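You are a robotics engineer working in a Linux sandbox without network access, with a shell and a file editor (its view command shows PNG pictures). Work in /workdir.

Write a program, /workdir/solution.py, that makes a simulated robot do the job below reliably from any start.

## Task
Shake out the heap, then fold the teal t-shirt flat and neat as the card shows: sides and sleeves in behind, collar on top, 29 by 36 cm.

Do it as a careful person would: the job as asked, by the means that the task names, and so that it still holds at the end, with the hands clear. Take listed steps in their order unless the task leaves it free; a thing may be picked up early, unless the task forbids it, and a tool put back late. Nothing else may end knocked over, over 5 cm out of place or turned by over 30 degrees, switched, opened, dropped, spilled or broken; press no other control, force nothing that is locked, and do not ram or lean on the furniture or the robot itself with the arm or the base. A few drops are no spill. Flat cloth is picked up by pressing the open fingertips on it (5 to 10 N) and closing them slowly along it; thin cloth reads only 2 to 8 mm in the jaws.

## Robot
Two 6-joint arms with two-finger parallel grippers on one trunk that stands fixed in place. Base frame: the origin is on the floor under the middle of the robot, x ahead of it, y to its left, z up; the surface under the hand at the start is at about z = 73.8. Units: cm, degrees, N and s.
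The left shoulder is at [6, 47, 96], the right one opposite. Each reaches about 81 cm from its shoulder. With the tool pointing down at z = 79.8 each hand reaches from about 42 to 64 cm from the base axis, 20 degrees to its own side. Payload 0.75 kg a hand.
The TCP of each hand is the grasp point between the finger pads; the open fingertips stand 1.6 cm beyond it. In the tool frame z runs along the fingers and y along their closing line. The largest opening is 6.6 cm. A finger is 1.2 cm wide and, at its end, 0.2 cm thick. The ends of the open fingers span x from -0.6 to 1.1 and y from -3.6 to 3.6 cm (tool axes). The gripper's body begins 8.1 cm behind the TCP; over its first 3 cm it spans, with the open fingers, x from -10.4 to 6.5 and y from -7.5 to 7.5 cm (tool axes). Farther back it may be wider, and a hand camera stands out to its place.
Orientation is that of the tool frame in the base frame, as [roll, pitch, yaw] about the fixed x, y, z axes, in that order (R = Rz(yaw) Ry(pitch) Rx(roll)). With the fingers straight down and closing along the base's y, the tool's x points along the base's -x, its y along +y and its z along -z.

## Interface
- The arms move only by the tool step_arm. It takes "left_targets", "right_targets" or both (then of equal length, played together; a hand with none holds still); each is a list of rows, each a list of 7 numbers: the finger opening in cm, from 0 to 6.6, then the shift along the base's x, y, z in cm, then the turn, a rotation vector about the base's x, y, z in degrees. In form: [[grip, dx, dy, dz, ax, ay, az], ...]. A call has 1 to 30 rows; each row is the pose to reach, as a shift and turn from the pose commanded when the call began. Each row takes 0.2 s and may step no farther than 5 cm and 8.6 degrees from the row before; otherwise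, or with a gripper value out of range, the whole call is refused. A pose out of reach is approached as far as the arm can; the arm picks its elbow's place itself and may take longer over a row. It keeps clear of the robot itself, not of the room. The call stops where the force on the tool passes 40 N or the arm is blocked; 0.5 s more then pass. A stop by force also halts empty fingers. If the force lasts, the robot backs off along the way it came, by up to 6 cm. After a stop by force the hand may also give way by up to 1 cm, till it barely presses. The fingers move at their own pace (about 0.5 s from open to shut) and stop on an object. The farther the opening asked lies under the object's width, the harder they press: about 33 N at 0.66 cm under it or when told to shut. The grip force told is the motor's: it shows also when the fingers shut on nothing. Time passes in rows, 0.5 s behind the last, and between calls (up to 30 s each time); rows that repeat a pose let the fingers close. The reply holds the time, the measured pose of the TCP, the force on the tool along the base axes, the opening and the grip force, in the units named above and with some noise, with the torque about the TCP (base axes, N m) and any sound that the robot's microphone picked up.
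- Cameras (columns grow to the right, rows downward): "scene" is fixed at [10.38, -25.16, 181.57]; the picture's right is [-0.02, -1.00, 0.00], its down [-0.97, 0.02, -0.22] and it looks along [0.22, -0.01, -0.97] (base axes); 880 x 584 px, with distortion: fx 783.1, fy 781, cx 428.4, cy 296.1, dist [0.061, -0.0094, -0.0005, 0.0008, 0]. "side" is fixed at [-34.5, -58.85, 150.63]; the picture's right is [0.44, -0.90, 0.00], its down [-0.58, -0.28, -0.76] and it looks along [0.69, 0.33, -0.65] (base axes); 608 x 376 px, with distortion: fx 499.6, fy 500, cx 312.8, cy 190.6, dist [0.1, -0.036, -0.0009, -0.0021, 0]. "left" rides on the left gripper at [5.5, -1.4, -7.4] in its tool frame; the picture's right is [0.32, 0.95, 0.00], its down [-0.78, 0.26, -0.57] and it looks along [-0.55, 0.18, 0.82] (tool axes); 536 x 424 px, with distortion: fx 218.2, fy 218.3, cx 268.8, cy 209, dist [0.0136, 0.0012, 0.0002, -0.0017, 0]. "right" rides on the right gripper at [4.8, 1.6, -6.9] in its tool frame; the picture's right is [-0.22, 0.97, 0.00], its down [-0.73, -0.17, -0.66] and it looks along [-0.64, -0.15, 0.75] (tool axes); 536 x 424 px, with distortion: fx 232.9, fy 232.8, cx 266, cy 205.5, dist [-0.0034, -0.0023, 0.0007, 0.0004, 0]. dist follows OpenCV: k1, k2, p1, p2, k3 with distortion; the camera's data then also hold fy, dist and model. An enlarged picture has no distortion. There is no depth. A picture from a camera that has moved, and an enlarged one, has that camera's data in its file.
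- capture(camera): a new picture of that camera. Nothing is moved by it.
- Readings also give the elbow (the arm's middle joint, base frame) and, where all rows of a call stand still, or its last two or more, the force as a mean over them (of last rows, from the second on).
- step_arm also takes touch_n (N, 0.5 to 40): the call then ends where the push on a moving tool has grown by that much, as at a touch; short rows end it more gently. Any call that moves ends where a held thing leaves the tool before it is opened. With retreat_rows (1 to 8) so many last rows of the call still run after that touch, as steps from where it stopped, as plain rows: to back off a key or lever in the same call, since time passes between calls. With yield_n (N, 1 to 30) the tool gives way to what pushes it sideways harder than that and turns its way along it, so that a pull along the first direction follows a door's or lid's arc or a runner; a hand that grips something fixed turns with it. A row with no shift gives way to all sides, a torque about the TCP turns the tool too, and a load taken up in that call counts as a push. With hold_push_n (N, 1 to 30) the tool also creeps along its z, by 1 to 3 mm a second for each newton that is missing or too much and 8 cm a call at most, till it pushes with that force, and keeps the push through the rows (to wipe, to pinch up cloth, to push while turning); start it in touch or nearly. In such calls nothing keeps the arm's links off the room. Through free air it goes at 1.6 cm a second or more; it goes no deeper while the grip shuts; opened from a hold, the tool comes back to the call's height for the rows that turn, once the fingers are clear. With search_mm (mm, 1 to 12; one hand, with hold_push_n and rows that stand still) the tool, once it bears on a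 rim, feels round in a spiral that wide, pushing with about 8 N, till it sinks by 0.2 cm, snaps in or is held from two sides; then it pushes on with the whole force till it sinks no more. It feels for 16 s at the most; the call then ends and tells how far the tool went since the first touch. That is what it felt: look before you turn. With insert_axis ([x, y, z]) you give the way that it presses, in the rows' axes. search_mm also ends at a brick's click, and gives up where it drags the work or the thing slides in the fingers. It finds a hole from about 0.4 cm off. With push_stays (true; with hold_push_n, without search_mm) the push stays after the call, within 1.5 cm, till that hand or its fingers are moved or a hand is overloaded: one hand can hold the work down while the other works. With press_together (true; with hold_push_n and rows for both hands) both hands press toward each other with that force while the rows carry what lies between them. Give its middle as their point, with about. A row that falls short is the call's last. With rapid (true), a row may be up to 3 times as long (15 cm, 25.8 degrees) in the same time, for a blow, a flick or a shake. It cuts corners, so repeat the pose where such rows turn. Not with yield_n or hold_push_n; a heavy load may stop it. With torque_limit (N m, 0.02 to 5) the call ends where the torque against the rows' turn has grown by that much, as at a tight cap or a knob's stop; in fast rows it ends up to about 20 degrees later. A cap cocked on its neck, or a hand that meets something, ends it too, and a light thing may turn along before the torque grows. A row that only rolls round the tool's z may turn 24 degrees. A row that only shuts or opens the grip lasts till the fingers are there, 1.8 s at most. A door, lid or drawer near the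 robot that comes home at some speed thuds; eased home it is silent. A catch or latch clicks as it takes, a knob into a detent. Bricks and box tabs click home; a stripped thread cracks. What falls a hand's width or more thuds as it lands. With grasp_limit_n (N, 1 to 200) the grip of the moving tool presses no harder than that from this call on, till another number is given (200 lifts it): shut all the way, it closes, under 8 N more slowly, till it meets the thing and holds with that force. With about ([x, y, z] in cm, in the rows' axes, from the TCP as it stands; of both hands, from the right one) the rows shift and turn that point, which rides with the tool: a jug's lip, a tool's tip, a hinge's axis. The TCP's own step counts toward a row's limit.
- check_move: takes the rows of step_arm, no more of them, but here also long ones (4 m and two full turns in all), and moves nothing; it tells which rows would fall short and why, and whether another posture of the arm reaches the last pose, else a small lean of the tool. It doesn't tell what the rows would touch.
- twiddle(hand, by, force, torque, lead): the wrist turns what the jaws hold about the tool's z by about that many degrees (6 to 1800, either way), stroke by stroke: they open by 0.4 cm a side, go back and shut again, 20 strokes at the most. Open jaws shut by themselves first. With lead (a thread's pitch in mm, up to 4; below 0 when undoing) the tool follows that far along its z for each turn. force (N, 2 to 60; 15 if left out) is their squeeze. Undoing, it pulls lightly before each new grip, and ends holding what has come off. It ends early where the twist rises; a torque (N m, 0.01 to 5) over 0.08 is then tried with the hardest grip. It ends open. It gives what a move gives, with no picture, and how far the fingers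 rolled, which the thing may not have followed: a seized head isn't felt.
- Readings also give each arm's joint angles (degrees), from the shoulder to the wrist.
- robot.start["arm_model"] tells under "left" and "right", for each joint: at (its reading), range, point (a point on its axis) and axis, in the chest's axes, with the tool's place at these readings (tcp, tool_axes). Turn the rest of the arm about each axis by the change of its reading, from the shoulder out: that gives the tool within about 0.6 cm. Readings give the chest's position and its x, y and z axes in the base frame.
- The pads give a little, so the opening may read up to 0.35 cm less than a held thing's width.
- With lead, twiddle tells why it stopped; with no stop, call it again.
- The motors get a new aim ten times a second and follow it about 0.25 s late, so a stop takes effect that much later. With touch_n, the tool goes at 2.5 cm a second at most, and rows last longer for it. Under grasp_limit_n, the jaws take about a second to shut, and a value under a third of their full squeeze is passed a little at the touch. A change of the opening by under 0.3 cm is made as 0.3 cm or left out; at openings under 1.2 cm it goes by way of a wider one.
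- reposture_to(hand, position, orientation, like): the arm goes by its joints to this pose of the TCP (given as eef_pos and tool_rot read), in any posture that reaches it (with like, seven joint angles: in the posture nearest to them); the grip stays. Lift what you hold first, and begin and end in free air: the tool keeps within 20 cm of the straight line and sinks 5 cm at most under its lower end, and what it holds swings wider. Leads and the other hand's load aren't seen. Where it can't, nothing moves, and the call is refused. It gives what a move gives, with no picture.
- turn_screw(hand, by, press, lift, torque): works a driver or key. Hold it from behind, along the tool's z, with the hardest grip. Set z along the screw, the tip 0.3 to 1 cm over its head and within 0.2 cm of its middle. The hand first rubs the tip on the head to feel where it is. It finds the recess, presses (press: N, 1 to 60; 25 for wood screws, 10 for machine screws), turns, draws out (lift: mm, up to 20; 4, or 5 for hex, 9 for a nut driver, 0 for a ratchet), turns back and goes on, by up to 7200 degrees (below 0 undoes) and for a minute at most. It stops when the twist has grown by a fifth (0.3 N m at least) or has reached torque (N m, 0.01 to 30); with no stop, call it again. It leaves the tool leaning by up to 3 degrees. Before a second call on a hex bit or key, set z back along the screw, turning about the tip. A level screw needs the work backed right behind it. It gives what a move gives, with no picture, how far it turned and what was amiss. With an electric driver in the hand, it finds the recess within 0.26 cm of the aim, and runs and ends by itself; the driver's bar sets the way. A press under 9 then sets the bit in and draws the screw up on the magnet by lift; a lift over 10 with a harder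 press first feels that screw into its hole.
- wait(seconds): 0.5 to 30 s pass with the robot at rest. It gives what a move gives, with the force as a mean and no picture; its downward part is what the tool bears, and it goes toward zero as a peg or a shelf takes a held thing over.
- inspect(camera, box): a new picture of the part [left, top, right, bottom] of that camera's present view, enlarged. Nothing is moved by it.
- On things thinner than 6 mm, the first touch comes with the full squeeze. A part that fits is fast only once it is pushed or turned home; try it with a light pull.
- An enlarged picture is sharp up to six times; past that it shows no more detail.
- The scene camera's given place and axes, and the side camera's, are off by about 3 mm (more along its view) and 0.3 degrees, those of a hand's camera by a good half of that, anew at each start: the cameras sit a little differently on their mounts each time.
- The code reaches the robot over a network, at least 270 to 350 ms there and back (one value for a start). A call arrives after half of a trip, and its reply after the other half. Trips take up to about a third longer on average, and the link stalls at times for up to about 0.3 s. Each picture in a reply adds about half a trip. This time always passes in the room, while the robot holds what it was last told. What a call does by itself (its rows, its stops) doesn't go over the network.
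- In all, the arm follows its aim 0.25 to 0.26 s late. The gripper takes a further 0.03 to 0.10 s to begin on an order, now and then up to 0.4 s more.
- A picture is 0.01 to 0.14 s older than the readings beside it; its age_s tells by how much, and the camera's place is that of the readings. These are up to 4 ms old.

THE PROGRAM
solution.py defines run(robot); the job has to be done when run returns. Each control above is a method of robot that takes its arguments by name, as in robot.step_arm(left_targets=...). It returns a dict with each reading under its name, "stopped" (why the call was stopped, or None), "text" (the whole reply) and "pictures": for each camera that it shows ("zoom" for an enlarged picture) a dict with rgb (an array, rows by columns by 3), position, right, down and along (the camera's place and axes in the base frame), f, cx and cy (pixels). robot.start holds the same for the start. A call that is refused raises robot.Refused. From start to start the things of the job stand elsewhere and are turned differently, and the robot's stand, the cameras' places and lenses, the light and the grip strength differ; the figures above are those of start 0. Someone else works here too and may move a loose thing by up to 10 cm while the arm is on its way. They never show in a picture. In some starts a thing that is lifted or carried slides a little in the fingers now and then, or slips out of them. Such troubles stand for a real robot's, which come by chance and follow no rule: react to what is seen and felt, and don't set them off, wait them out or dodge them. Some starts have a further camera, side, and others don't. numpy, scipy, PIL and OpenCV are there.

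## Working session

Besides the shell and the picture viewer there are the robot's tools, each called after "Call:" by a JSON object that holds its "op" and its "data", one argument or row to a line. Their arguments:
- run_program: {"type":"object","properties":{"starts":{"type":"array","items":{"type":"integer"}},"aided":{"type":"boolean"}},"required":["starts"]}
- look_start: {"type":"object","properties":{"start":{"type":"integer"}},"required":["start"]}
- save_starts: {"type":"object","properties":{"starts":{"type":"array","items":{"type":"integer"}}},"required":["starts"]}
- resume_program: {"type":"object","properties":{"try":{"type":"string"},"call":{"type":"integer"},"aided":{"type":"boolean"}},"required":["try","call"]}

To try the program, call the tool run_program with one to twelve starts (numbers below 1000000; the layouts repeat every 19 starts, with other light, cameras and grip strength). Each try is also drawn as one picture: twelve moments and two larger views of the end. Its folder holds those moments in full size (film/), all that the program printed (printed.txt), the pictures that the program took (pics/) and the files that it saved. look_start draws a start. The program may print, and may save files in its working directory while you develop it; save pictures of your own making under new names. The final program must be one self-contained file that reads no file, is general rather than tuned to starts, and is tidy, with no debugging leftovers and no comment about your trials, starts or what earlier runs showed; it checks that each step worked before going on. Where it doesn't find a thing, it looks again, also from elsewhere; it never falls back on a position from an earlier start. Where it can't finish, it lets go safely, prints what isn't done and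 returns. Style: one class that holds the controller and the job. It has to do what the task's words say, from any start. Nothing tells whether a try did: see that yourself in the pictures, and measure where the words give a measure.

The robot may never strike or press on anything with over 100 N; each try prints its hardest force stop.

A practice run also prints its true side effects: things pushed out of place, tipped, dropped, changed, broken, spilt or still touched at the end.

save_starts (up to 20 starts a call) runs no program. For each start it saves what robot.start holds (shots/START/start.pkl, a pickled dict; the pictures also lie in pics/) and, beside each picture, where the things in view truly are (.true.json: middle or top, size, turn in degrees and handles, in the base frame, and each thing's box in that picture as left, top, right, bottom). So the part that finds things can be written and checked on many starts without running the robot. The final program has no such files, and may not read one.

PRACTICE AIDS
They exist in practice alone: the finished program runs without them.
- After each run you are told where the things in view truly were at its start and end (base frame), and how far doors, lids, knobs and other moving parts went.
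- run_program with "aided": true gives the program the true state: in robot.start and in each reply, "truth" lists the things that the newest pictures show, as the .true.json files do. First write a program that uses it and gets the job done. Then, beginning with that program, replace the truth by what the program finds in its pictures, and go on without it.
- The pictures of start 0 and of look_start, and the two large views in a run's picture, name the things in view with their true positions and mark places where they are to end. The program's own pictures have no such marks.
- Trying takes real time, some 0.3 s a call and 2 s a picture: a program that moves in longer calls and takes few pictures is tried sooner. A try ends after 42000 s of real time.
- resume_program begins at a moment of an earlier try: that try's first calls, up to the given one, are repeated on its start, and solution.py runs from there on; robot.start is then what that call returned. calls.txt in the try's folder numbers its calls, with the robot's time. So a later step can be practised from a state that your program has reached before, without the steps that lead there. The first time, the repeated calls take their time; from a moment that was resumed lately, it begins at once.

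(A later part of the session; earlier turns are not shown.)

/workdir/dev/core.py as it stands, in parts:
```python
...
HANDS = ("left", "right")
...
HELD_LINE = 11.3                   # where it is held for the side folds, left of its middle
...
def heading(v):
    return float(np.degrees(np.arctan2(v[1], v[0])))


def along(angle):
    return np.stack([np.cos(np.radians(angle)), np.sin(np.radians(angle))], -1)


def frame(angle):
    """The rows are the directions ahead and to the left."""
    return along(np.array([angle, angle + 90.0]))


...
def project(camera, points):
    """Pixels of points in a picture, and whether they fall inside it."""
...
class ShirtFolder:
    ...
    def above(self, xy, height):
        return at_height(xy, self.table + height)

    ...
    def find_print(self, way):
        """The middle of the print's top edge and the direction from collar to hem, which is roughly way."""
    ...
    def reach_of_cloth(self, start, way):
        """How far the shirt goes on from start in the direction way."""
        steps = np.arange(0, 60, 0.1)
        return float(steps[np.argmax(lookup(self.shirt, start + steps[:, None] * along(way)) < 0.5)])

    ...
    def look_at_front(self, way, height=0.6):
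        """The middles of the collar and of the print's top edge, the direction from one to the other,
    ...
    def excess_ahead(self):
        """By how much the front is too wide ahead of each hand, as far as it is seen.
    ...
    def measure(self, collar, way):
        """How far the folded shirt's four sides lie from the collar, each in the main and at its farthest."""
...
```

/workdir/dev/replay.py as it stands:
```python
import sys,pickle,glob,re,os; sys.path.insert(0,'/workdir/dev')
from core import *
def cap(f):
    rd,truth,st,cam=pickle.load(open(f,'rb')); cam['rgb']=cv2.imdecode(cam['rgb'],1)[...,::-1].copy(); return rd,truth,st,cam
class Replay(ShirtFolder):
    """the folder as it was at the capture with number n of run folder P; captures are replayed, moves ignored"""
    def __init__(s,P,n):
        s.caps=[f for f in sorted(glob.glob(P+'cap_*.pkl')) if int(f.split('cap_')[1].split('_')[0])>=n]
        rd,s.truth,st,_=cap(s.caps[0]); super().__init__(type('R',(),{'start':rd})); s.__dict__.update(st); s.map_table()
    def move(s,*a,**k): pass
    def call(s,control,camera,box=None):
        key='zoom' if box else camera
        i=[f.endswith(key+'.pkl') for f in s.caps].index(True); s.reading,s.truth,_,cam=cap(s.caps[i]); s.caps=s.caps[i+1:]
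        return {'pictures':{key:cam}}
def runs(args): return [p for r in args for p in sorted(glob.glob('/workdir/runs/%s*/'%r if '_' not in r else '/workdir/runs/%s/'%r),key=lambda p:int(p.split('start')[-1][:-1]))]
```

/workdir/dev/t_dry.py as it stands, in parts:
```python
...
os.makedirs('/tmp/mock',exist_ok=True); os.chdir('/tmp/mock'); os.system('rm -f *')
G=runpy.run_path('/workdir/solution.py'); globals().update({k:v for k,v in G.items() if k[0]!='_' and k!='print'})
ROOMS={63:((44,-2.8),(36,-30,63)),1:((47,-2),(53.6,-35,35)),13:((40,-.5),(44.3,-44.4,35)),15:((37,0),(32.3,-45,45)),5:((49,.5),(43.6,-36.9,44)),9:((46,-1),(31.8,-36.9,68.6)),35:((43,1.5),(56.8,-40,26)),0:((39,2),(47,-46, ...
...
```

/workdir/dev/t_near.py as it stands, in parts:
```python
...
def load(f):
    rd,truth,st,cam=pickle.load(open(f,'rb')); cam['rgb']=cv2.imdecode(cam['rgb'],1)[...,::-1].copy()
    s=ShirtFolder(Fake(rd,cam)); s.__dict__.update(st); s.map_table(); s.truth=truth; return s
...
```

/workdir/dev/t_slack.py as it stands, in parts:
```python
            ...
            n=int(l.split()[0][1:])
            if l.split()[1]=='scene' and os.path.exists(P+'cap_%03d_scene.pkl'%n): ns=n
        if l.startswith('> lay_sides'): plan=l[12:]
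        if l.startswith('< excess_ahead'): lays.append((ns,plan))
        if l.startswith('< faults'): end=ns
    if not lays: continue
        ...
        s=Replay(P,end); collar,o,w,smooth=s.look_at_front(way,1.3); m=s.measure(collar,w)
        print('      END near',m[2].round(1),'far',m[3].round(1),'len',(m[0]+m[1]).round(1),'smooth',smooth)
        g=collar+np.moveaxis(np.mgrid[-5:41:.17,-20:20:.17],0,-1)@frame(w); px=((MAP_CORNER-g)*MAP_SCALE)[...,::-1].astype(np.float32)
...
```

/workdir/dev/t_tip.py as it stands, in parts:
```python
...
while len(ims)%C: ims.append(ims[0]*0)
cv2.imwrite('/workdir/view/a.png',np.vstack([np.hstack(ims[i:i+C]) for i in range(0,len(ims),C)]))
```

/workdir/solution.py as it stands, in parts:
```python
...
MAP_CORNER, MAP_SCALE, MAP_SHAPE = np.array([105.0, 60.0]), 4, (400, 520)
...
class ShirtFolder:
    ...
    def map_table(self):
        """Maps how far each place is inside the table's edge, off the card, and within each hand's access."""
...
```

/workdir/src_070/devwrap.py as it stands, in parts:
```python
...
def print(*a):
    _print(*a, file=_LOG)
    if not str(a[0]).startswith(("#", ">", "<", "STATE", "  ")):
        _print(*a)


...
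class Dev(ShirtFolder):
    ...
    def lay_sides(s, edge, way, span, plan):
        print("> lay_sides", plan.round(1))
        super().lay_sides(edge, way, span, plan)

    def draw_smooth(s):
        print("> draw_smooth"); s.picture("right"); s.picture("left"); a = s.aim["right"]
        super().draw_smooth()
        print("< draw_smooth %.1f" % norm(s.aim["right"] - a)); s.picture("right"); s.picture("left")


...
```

```bash
cd /workdir/dev; cat > t_pull.py <<'E'
from replay import *
ims=[]
def top(s,txt):
    cam=s.cam; g=np.moveaxis(np.mgrid[66:18:-.17,20:-38:-.17],0,-1); v=cv2.remap(cam['rgb'][...,::-1].copy(),project(cam,s.above(g,1.5))[0].astype(np.float32),None,cv2.INTER_CUBIC)
    cv2.putText(v,txt,(3,14),0,.5,(0,0,255),1); ims.append(v)
class R(Replay):
    def picture(s,n,b=None):
        c=super().picture(n,b)
        if n=='scene' and not b: s.cam=c
        return c
for P in runs(sys.argv[1:]):
    L=open(P+'log.txt').read().split('\n'); name=P.split('/')[-2].replace('_start','_'); ev=[]; sc=[]
    for i,l in enumerate(L):
        if l[:1]=='#':
            n=int(l.split()[0][1:])
            if l.split()[1]=='scene' and os.path.exists(P+'cap_%03d_scene.pkl'%n): sc.append(n)
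        if l.startswith('> lay_sides'): plan=l[12:]
        if l.startswith('< draw_smooth'): pull=l.split()[2]
        if l.startswith('< excess_ahead'): ev.append((sc[-2],sc[-1],plan,pull)); k=len(sc)
        if l.startswith('> scoop'): print(name,[x.split()[2] for x in L[i:] if x.startswith('< reach_of')][:2],[x for x in L[i:] if 'GRIP' in x]); s0=len(sc)
    if not ev: continue
    s=R(P,sc[s0]); c,o,w,_=s.look_at_front(20); m=o+HELD_LINE*along(w+90); print('   ts,tc',[round(s.reach_of_cloth(m,w+t),1) for t in (180,0)])
    for a,b,plan,pull in ev:
        for ns in (a,b):
            s=R(P,ns); ex=s.excess_ahead(); way=heading(s.aim['left']-s.aim['right']); f=s.find_print(way)
            d={h:frame(f[1])@(s.aim[h][:2]-np.mean(s.offsets,0)-f[0]) for h in HANDS}
            print('  ',ns,plan,'pull',pull,'ex',ex.round(1),'L',d['left'].round(1),'R',d['right'].round(1),'turn %.1f'%(f[1]-way),'print',f[0].round(1),round(f[1],1),'R',s.aim['right'].round(1))
            if b==ev[-1][1]: top(s,'%s:%d'%(name,ns))
    for ns in (sc[k],sc[-1]):
        s=R(P,ns); collar,o,w,smooth=s.look_at_front(way,1.3); m=s.measure(collar,w); top(s,'%d'%ns)
        print('      END near',m[2].round(1),'far',m[3].round(1),'crease',m[0].round(1),'top',m[1].round(1),'smooth',smooth)
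cv2.imwrite('/workdir/view/a.png',np.vstack([np.hstack(ims[i:i+4]) for i in range(0,len(ims),4)]))
E
python3 t_pull.py 070
```

```text
070_106 [] ['  GRIP 1.25 [[-1.0, -0.7, -0.4], [2.9, 1.0, -0.7]] [0.36, 0.48]']
   ts,tc [17.6, 15.5]
   216 [28.8 23.9] pull 0.8 ex [-0.6 -0. ] L [15.1  8.5] R [-14.4   9.8] turn 2.5 print [39.8 -8.9] 111.0 R [ 36.2 -25.8  77.6]
   220 [28.8 23.9] pull 0.8 ex [-0.6 -0. ] L [15.2  8.3] R [-14.4  10.1] turn 3.5 print [39.6 -9.2] 110.4 R [ 35.5 -26.1  77.6]
      END near [13.3 13.5] far [15.7 15.8] crease [32.8 33.4] top [2.5 3.8] smooth True
      END near [13.1 13.4] far [15.8 15.9] crease [32.7 32.8] top [2.4 3.9] smooth True
070_108 [] ['  GRIP 1.25 [[-0.5, -0.3, -0.4], [2.9, 1.1, -0.7]] [0.34, 0.3]']
   ts,tc [18.7, 16.6]
   123 [28.8 23.9] pull 3.0 ex [2.4 0.3] L [13.1 12.7] R [-14.9   5.7] turn -14.0 print [41.2 -7.7] 91.5 R [ 36.  -23.4  78. ]
   127 [28.8 23.9] pull 3.0 ex [2.6 1. ] L [14.1 11.7] R [-14.8   7.7] turn -8.0 print [40.2 -8.7] 91.9 R [ 33.2 -24.4  78. ]
   133 [26.5 23. ] pull 3.0 ex [ 0. -2.] L [13.4 12.2] R [-15.1   7.1] turn -10.0 print [44.6 -8.2] 90.5 R [ 37.8 -24.1  77.9]
   137 [26.5 23. ] pull 3.0 ex [ 0.3 -2. ] L [14.2 11.2] R [-14.9   8.9] turn -4.5 print [43.6 -9. ] 90.5 R [ 35.  -24.6  78. ]
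   143 [26.3 24.6] pull 2.0 ex [ 1.6 -0.2] L [14.  11.6] R [-14.9   8.9] turn -5.5 print [43.9 -9.1] 88.1 R [ 34.7 -24.3  78. ]
   147 [26.3 24.6] pull 2.0 ex [2.  0.6] L [14.4 10.8] R [-14.7   9.8] turn -2.0 print [43.  -9.4] 87.9 R [ 32.8 -24.4  78.1]
      END near [15.1 15.3] far [15.8 16.4] crease [33.9 34.2] top [2.8 4.3] smooth True
      END near [14.6 14.6] far [16.2 16.9] crease [33.7 34.2] top [3.8 4.3] smooth True
070_109 [] ['  GRIP 1.25 [[-0.3, -0.4, -0.4], [2.9, 1.0, -0.7]] [0.35, 0.46]']
   ts,tc [17.9, 17.2]
   140 [28.8 23.9] pull 3.0 ex [2.2 0.2] L [15.5 10.3] R [-12.2   7.6] turn -5.5 print [ 40.9 -10.1] 98.0 R [ 34.6 -22.9  78.2]
   144 [28.8 23.9] pull 3.0 ex [2.1 0.4] L [15.7 10. ] R [-12.4   8. ] turn -4.0 print [ 39.4 -11.1] 94.0 R [ 31.8 -23.7  78.3]
   150 [27.  23.6] pull 2.6 ex [-1.4 -0.4] L [15.6 10.3] R [-12.3   8.1] turn -4.5 print [ 43.  -11.1] 93.5 R [ 35.3 -23.5  78.2]
   154 [27.  23.6] pull 2.6 ex [-1.5 -0.5] L [15.9  9.7] R [-12.1   8.7] turn -2.0 print [ 41.8 -11.8] 91.2 R [ 32.9 -23.7  78.2]
   160 [28.3 23.9] pull 2.6 ex [-1.7 -0.4] L [15.7 10.1] R [-12.2   8.1] turn -4.0 print [ 41.6 -10.4] 97.3 R [ 34.6 -23.1  78.2]
   164 [28.3 23.9] pull 2.6 ex [-1.8 -0.4] L [16.   9.7] R [-12.1   8.7] turn -2.0 print [ 40.4 -11.2] 94.6 R [ 32.2 -23.7  78.2]
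      END near [12.6 12.8] far [14.6 15. ] crease [33.3 33.7] top [2.1 3.6] smooth True
      END near [12.9 13. ] far [14.6 15.1] crease [33.  33.1] top [2.1 3.7] smooth True
070_113 [] ['  GRIP 1.25 [[-0.7, -0.9, -0.4], [2.9, 1.0, -0.7]] [0.44, 0.44]']
   ts,tc [18.0, 16.3]
   103 [28.8 23.9] pull 2.3 ex [-0.9  1.3] L [15.1  9.9] R [-13.5   8.4] turn -3.0 print [ 41.4 -12.4] 105.1 R [ 36.8 -27.4  77.7]
   107 [28.8 23.9] pull 2.3 ex [-1.  2.] L [15.4  9.6] R [-13.3   9.3] turn -0.5 print [ 40.8 -13.2] 103.4 R [ 34.7 -28.1  77.8]
   113 [28.9 22.9] pull 1.7 ex [-1.4 -0.1] L [15.3  9.6] R [-13.3   8.9] turn -1.5 print [ 42.3 -11.6] 110.4 R [ 38.6 -26.9  77.7]
   117 [28.9 22.9] pull 1.7 ex [-1.5  0.3] L [15.5  9.3] R [-13.2   9.6] turn 0.5 print [ 41.8 -12.1] 109.3 R [ 37.1 -27.6  77.7]
      END near [13.2 13.3] far [15.3 15.5] crease [32.6 34.2] top [2.5 4.1] smooth True
      END near [13.5 13.6] far [15.1 15.3] crease [33.7 34.5] top [2.4 3.9] smooth True
070_120 [] ['  GRIP 1.25 [[0.0, 0.0, -0.4], [3.0, 0.9, -0.7]] [0.32, 0.52]']
   ts,tc [18.2, 18.4]
   145 [28.8 23.9] pull 3.0 ex [0.7 2.1] L [16.9 10.2] R [-11.7   7.2] turn -6.0 print [43.3 -7.2] 95.7 R [ 37.1 -19.2  77. ]
   149 [28.8 23.9] pull 3.0 ex [0.9 2.9] L [17.   9.7] R [-11.8   7.7] turn -4.0 print [41.6 -8.1] 92.6 R [ 34.3 -19.8  77. ]
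   155 [27.7 21.7] pull 3.0 ex [-0.5 -0.7] L [16.8 10.3] R [-11.6   5.8] turn -9.0 print [46.  -7.2] 97.2 R [ 41.4 -19.1  76.9]
   159 [27.7 21.7] pull 3.0 ex [-0.7 -0.6] L [16.8 10.2] R [-11.8   6.1] turn -8.0 print [44.4 -8.2] 92.9 R [ 38.7 -19.9  76.9]
      END near [9.8 9.9] far [16.9 17.1] crease [34.6 34.9] top [1.6 3.5] smooth True
      END near [9.8 9.9] far [17.  17.2] crease [34.3 34.6] top [1.7 3.4] smooth True
```

View /workdir/view/a.png

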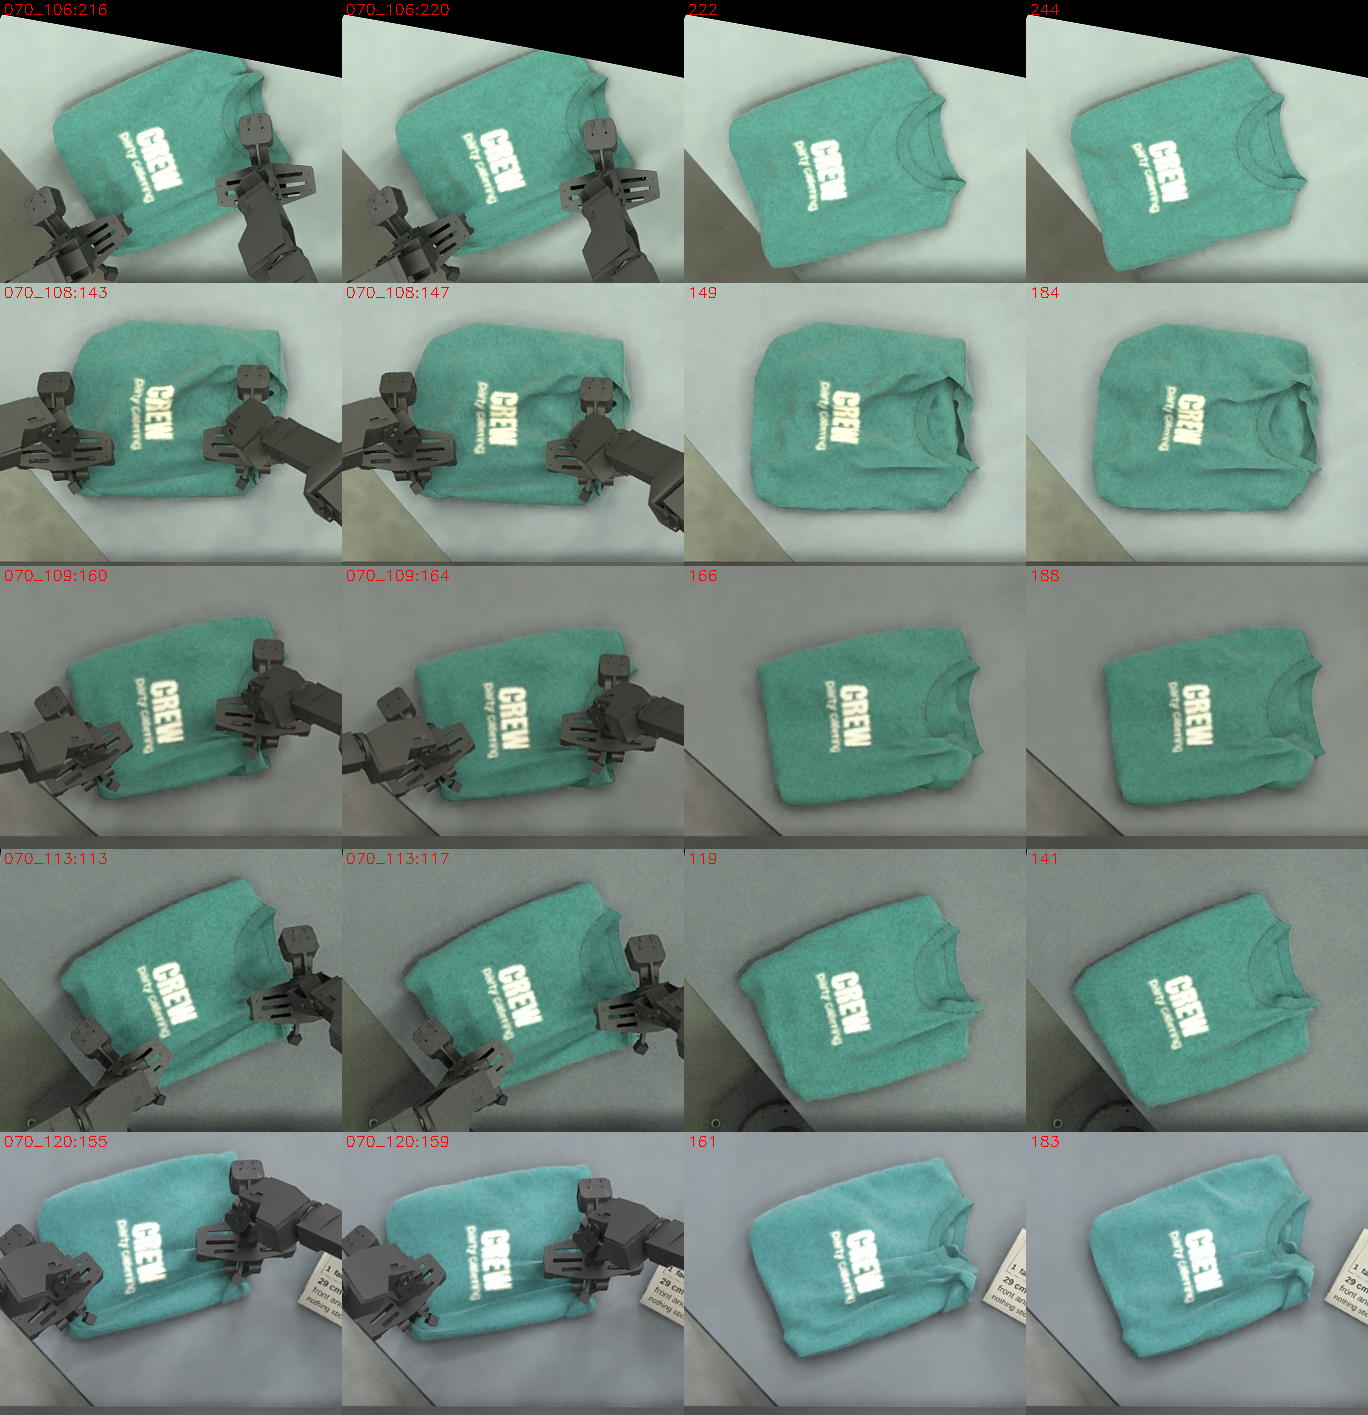

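```bash
cd /workdir/dev; cat > t_tc.py <<'E'
from replay import *
import json
rows=[]
def crop(s,c,w,a,b,k=.2):
    g=c+np.moveaxis(np.mgrid[a[0]:a[1]:k,b[0]:b[1]:k],0,-1)@frame(w); px=((MAP_CORNER-g)*MAP_SCALE)[...,::-1].astype(np.float32)
    return cv2.remap(s.colours[...,::-1].copy(),px,None,cv2.INTER_CUBIC)
def add(name,s,e,P):
    c,o,w,_=s.look_at_front(20); m=o+HELD_LINE*along(w+90); ts,tc=[s.reach_of_cloth(m,w+t) for t in (180,0)]; tcr=s.reach_of_cloth(o-HELD_LINE*along(w+90),w)
    c2,o2,w2,smooth=e.look_at_front(100,1.3); M=e.measure(c2,w2)
    src=open(P+'solution.py').read(); ptc=re.search(r'PRINT_TO_CREASE[^=]*= ([^#\n]*)',src)[1].strip()
    v=np.vstack([crop(s,c,w,(-7,37),(-25,25)),crop(e,c2,w2,(-7,37),(-25,25))]); cv2.putText(v,'%s %.1f'%(name,tc),(3,14),0,.5,(0,0,255),1)
    rows.append((tc,'%s ptc %s ts %.1f tc %.1f right %.1f | off %.1f w %s len %s %s'%(name,ptc,ts,tc,tcr,(M[3]-M[2])[0]/2,(M[2]+M[3]).round(1),(M[0]+M[1]).round(1),smooth),v))
for P in runs(['065','067','068','070']):
    L=open(P+'log.txt').read().split('\n'); sc=[]; s0=e=None
    for l in L:
        if l[:1]=='#' and l.split()[1]=='scene' and os.path.exists(P+'cap_%03d_scene.pkl'%int(l.split()[0][1:])): sc.append(int(l.split()[0][1:]))
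        if l.startswith('> scoop'): s0=len(sc)
        if l.startswith('< faults'): e=sc[-1]
    if e and s0 is not None: add(P.split('/')[-2].replace('_start','_'),Replay(P,sc[s0]),Replay(P,e),P)
class Fin(ShirtFolder):
    def __init__(s,P,n):
        s.P,s.n=P,n; R=glob.glob('/workdir/runs/070_start120/cap_183_scene.pkl')[0]; rd,_,st,_=cap(R); super().__init__(type('R',(),{'start':rd})); s.edges,s.card=st['edges'],st['card']+[0,-30,0]; s.table=74.5; s.map_table()
    def call(s,control,camera,box=None):
        f=s.P+'pics/%03d_%s.'%(s.n+('scene','left','right').index(camera),camera); cam=json.load(open(f+'json')); cam['rgb']=cv2.imread(f+'png')[...,::-1].copy(); return {'pictures':{camera:cam}}
for st,a,b in ((100,214,256),(101,204,278),(101,510,554),(102,184,230),(103,180,226),(103,510,558),(104,173,222)):
    P='/workdir/runs/069_start%d/'%st; add('069_%d'%st,Fin(P,a),Fin(P,b),P)
rows.sort(key=lambda r:r[0])
for r in rows: print(r[1])
ims=[r[2] for r in rows if not r[1].startswith('065')]; C=8
while len(ims)%C: ims.append(ims[0]*0)
cv2.imwrite('/workdir/view/a.png',np.vstack([np.hstack(ims[i:i+C]) for i in range(0,len(ims),C)]))
E
python3 t_tc.py
```

```text
Traceback (most recent call last):
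  File "/workdir/dev/t_tc.py", line 26, in <module>
    P='/workdir/runs/069_start%d/'%st; add('069_%d'%st,Fin(P,a),Fin(P,b),P)
                                       ~~~^^^^^^^^^^^^^^^^^^^^^^^^^^^^^^^^^
  File "/workdir/dev/t_tc.py", line 8, in add
    c,o,w,_=s.look_at_front(20); m=o+HELD_LINE*along(w+90); ts,tc=[s.reach_of_cloth(m,w+t) for t in (180,0)]; tcr=s.reach_of_cloth(o-HELD_LINE*along(w+90),w)
            ~~~~~~~~~~~~~~~^^^^
  File "/workdir/dev/core.py", line 1014, in look_at_front
    self.find_shirt(height)
    ~~~~~~~~~~~~~~~^^^^^^^^
  File "/workdir/dev/core.py", line 788, in find_shirt
    raise Setback("the shirt was not found")
core.Setback: the shirt was not found
```

View /workdir/view/a.png

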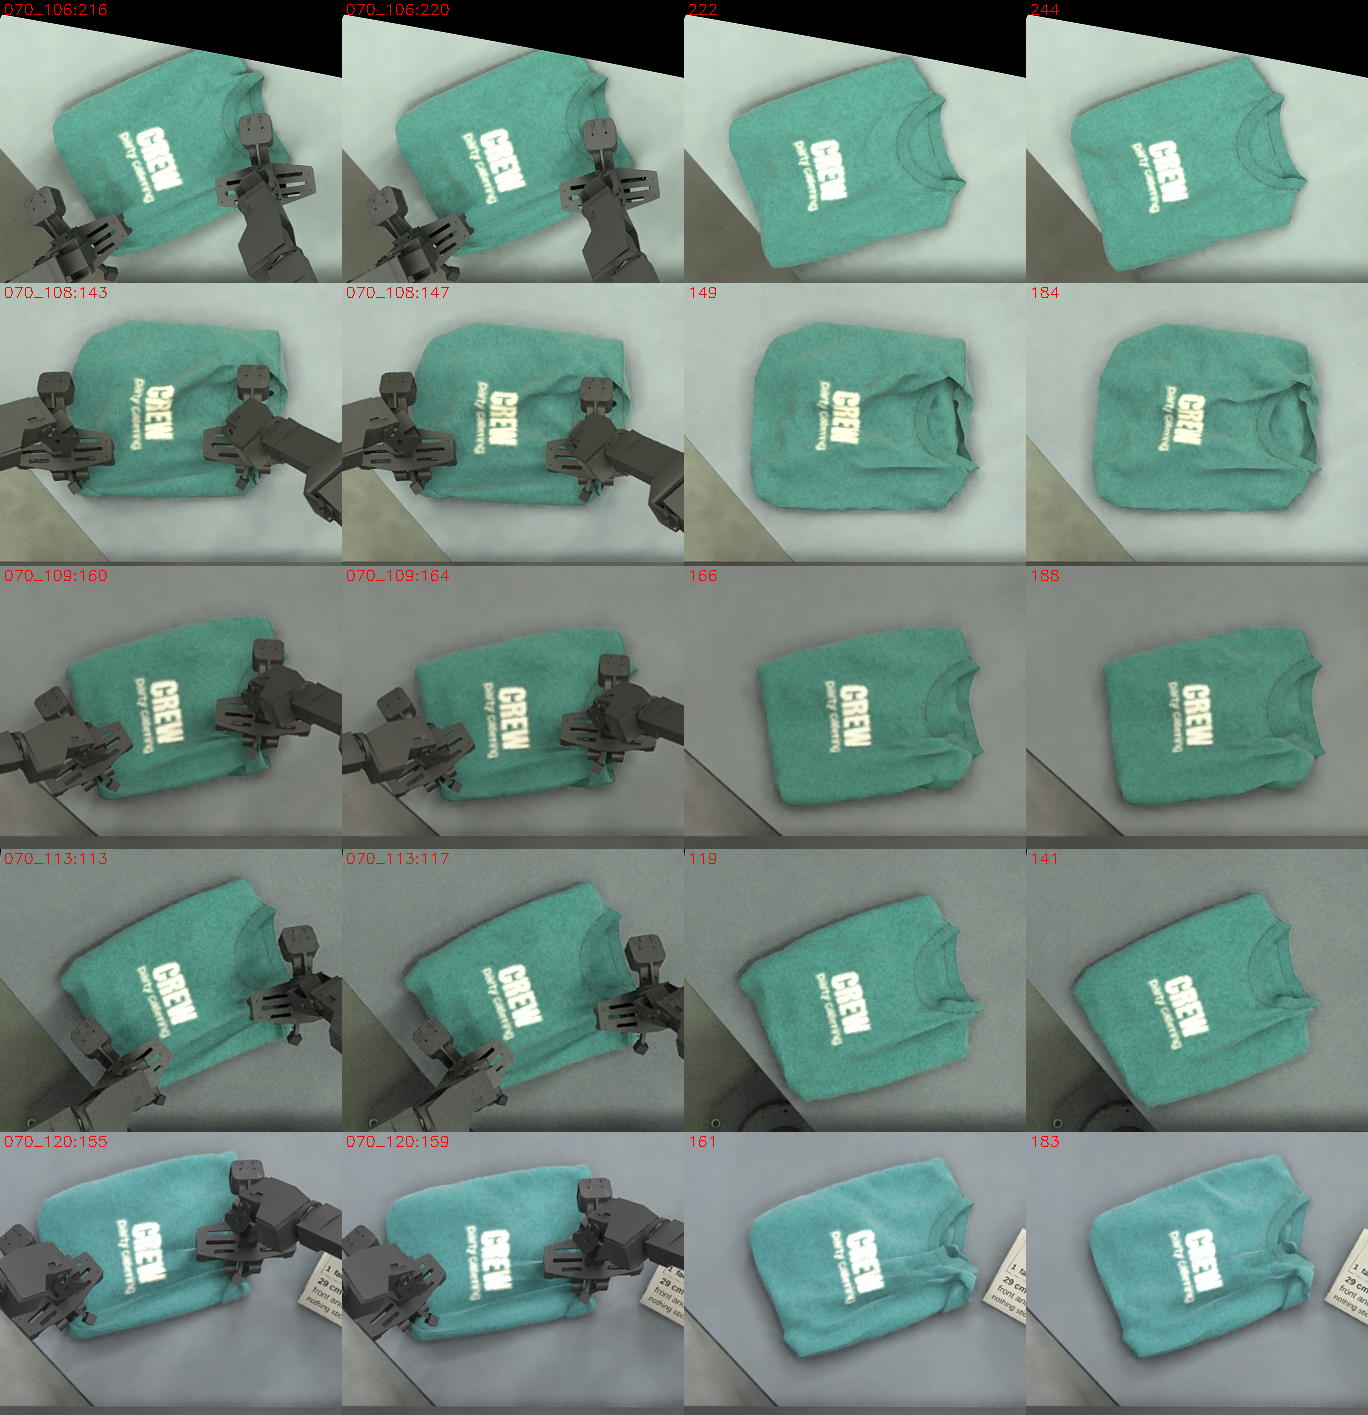

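```bash
cd /workdir/dev; sed -i "s/s.table=74.5; s.map_table()/s.table=74.5; s.map_table(); s.n=6; [s.picture(c) for c in ('scene','left','right')]; s.n=n/" t_tc.py; python3 t_tc.py
```

```text
065_85 ptc 16.3, 10.8, 14.0, 1.2, 9.5, 24 ts 7.7 tc 13.7 right 14.5 | off -1.6 w [30.4 30.8] len [33.5 33.8] True
065_76 ptc 16.3, 10.8, 14.0, 1.2, 9.5, 24 ts 19.0 tc 14.4 right 15.6 | off 0.7 w [29.3 29.5] len [34.  35.6] True
065_87 ptc 16.3, 10.8, 14.0, 1.2, 9.5, 24 ts 18.0 tc 14.5 right 13.7 | off -0.2 w [28.3 28.9] len [32.8 33.9] True
065_83 ptc 16.3, 10.8, 14.0, 1.2, 9.5, 24 ts 19.2 tc 14.6 right 15.5 | off 1.0 w [29.8 30. ] len [32.8 33.3] True
068_98 ptc 16.9, 10.7, 14.25, 1.0, 9.5, 24 ts 18.7 tc 15.0 right 14.2 | off 0.9 w [28.1 28.7] len [33.6 34.8] True
069_101 ptc 16.8 ts 18.4 tc 15.0 right 15.4 | off 3.6 w [29.  29.8] len [35.1 36.2] False
065_82 ptc 16.3, 10.8, 14.0, 1.2, 9.5, 24 ts 18.3 tc 15.2 right 16.2 | off 1.5 w [28.3 28.7] len [34.  35.7] False
069_102 ptc 16.8 ts 16.7 tc 15.2 right 16.3 | off -0.7 w [30.  30.3] len [34.  36.3] True
065_79 ptc 16.3, 10.8, 14.0, 1.2, 9.5, 24 ts 18.1 tc 15.3 right 14.7 | off 0.2 w [28.3 28.8] len [33.3 34.1] True
068_92 ptc 16.9, 10.7, 14.25, 1.0, 9.5, 24 ts 18.3 tc 15.5 right 17.1 | off 2.0 w [29.  29.3] len [34.9 37.4] True
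070_106 ptc 16.8 ts 17.6 tc 15.5 right 15.2 | off 1.4 w [28.9 29.3] len [35.1 36.7] True
069_103 ptc 16.8 ts 17.9 tc 15.5 right 17.1 | off 1.6 w [28.2 28.5] len [34.7 37.1] True
065_81 ptc 16.3, 10.8, 14.0, 1.2, 9.5, 24 ts 17.8 tc 15.7 right 15.0 | off 1.4 w [29.  29.3] len [38.8 41.2] True
068_95 ptc 16.9, 10.7, 14.25, 1.0, 9.5, 24 ts 17.6 tc 15.8 right 17.0 | off 0.9 w [29.  29.4] len [34.5 36.2] True
068_91 ptc 16.9, 10.7, 14.25, 1.0, 9.5, 24 ts 17.4 tc 15.9 right 17.1 | off 1.2 w [29.5 30.1] len [34.2 35.9] True
068_96 ptc 16.9, 10.7, 14.25, 1.0, 9.5, 24 ts 18.1 tc 15.9 right 14.9 | off 0.5 w [29.9 30.5] len [34.7 36.3] True
065_88 ptc 16.3, 10.8, 14.0, 1.2, 9.5, 24 ts 18.0 tc 16.0 right 15.6 | off 1.5 w [29.1 29.5] len [34.9 37.3] True
065_78 ptc 16.3, 10.8, 14.0, 1.2, 9.5, 24 ts 18.5 tc 16.1 right 16.6 | off 0.9 w [28.1 28.5] len [35.3 36.7] True
069_100 ptc 16.8 ts 17.0 tc 16.1 right 14.2 | off 0.4 w [28.2 28.8] len [34. 36.] True
068_97 ptc 16.9, 10.7, 14.25, 1.0, 9.5, 24 ts 18.3 tc 16.2 right 15.5 | off 0.8 w [30.  30.4] len [33.9 35.2] True
068_93 ptc 16.9, 10.7, 14.25, 1.0, 9.5, 24 ts 18.0 tc 16.3 right 16.7 | off 1.2 w [29.9 30.2] len [35.3 37.3] True
070_113 ptc 16.8 ts 18.0 tc 16.3 right 17.3 | off 1.0 w [28.6 28.9] len [36.1 38.4] True
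065_80 ptc 16.3, 10.8, 14.0, 1.2, 9.5, 24 ts 17.3 tc 16.4 right 15.7 | off 1.1 w [28.4 28.6] len [34.6 36.4] True
070_108 ptc 16.8 ts 18.7 tc 16.6 right 15.8 | off 0.8 w [30.8 31.5] len [37.5 38.5] True
068_90 ptc 16.9, 10.7, 14.25, 1.0, 9.5, 24 ts 17.5 tc 16.7 right 17.5 | off 1.9 w [28.8 29.2] len [36.2 38.3] True
065_77 ptc 16.3, 10.8, 14.0, 1.2, 9.5, 24 ts 18.0 tc 16.9 right 16.5 | off 1.9 w [28.  28.8] len [40.6 44.2] True
069_103 ptc 16.8 ts 16.8 tc 17.0 right 15.2 | off 2.3 w [29.8 30.3] len [34.3 36.8] False
067_84 ptc 16.3, 10.8, 14.0, 1.0, 9.5, 24 ts 18.1 tc 17.1 right 15.9 | off 1.4 w [28.4 28.7] len [34.3 36.1] True
070_109 ptc 16.8 ts 17.9 tc 17.2 right 17.2 | off 0.7 w [27.5 28.1] len [35.2 36.7] True
069_101 ptc 16.8 ts 17.3 tc 17.2 right 15.6 | off 2.0 w [26.9 27.1] len [36.7 38.6] True
068_89 ptc 16.9, 10.7, 14.25, 1.0, 9.5, 24 ts 18.1 tc 17.8 right 16.3 | off -0.5 w [28.5 29. ] len [37. 38.] False
068_94 ptc 16.9, 10.7, 14.25, 1.0, 9.5, 24 ts 16.9 tc 18.0 right 17.8 | off 3.2 w [28.  28.3] len [36.2 37.7] False
069_104 ptc 16.8 ts 16.6 tc 18.3 right 16.7 | off -1.1 w [29.9 30.4] len [33.4 35.3] True
070_120 ptc 16.8 ts 18.2 tc 18.4 right 17.2 | off 3.6 w [26.8 27.2] len [36. 38.] False
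```

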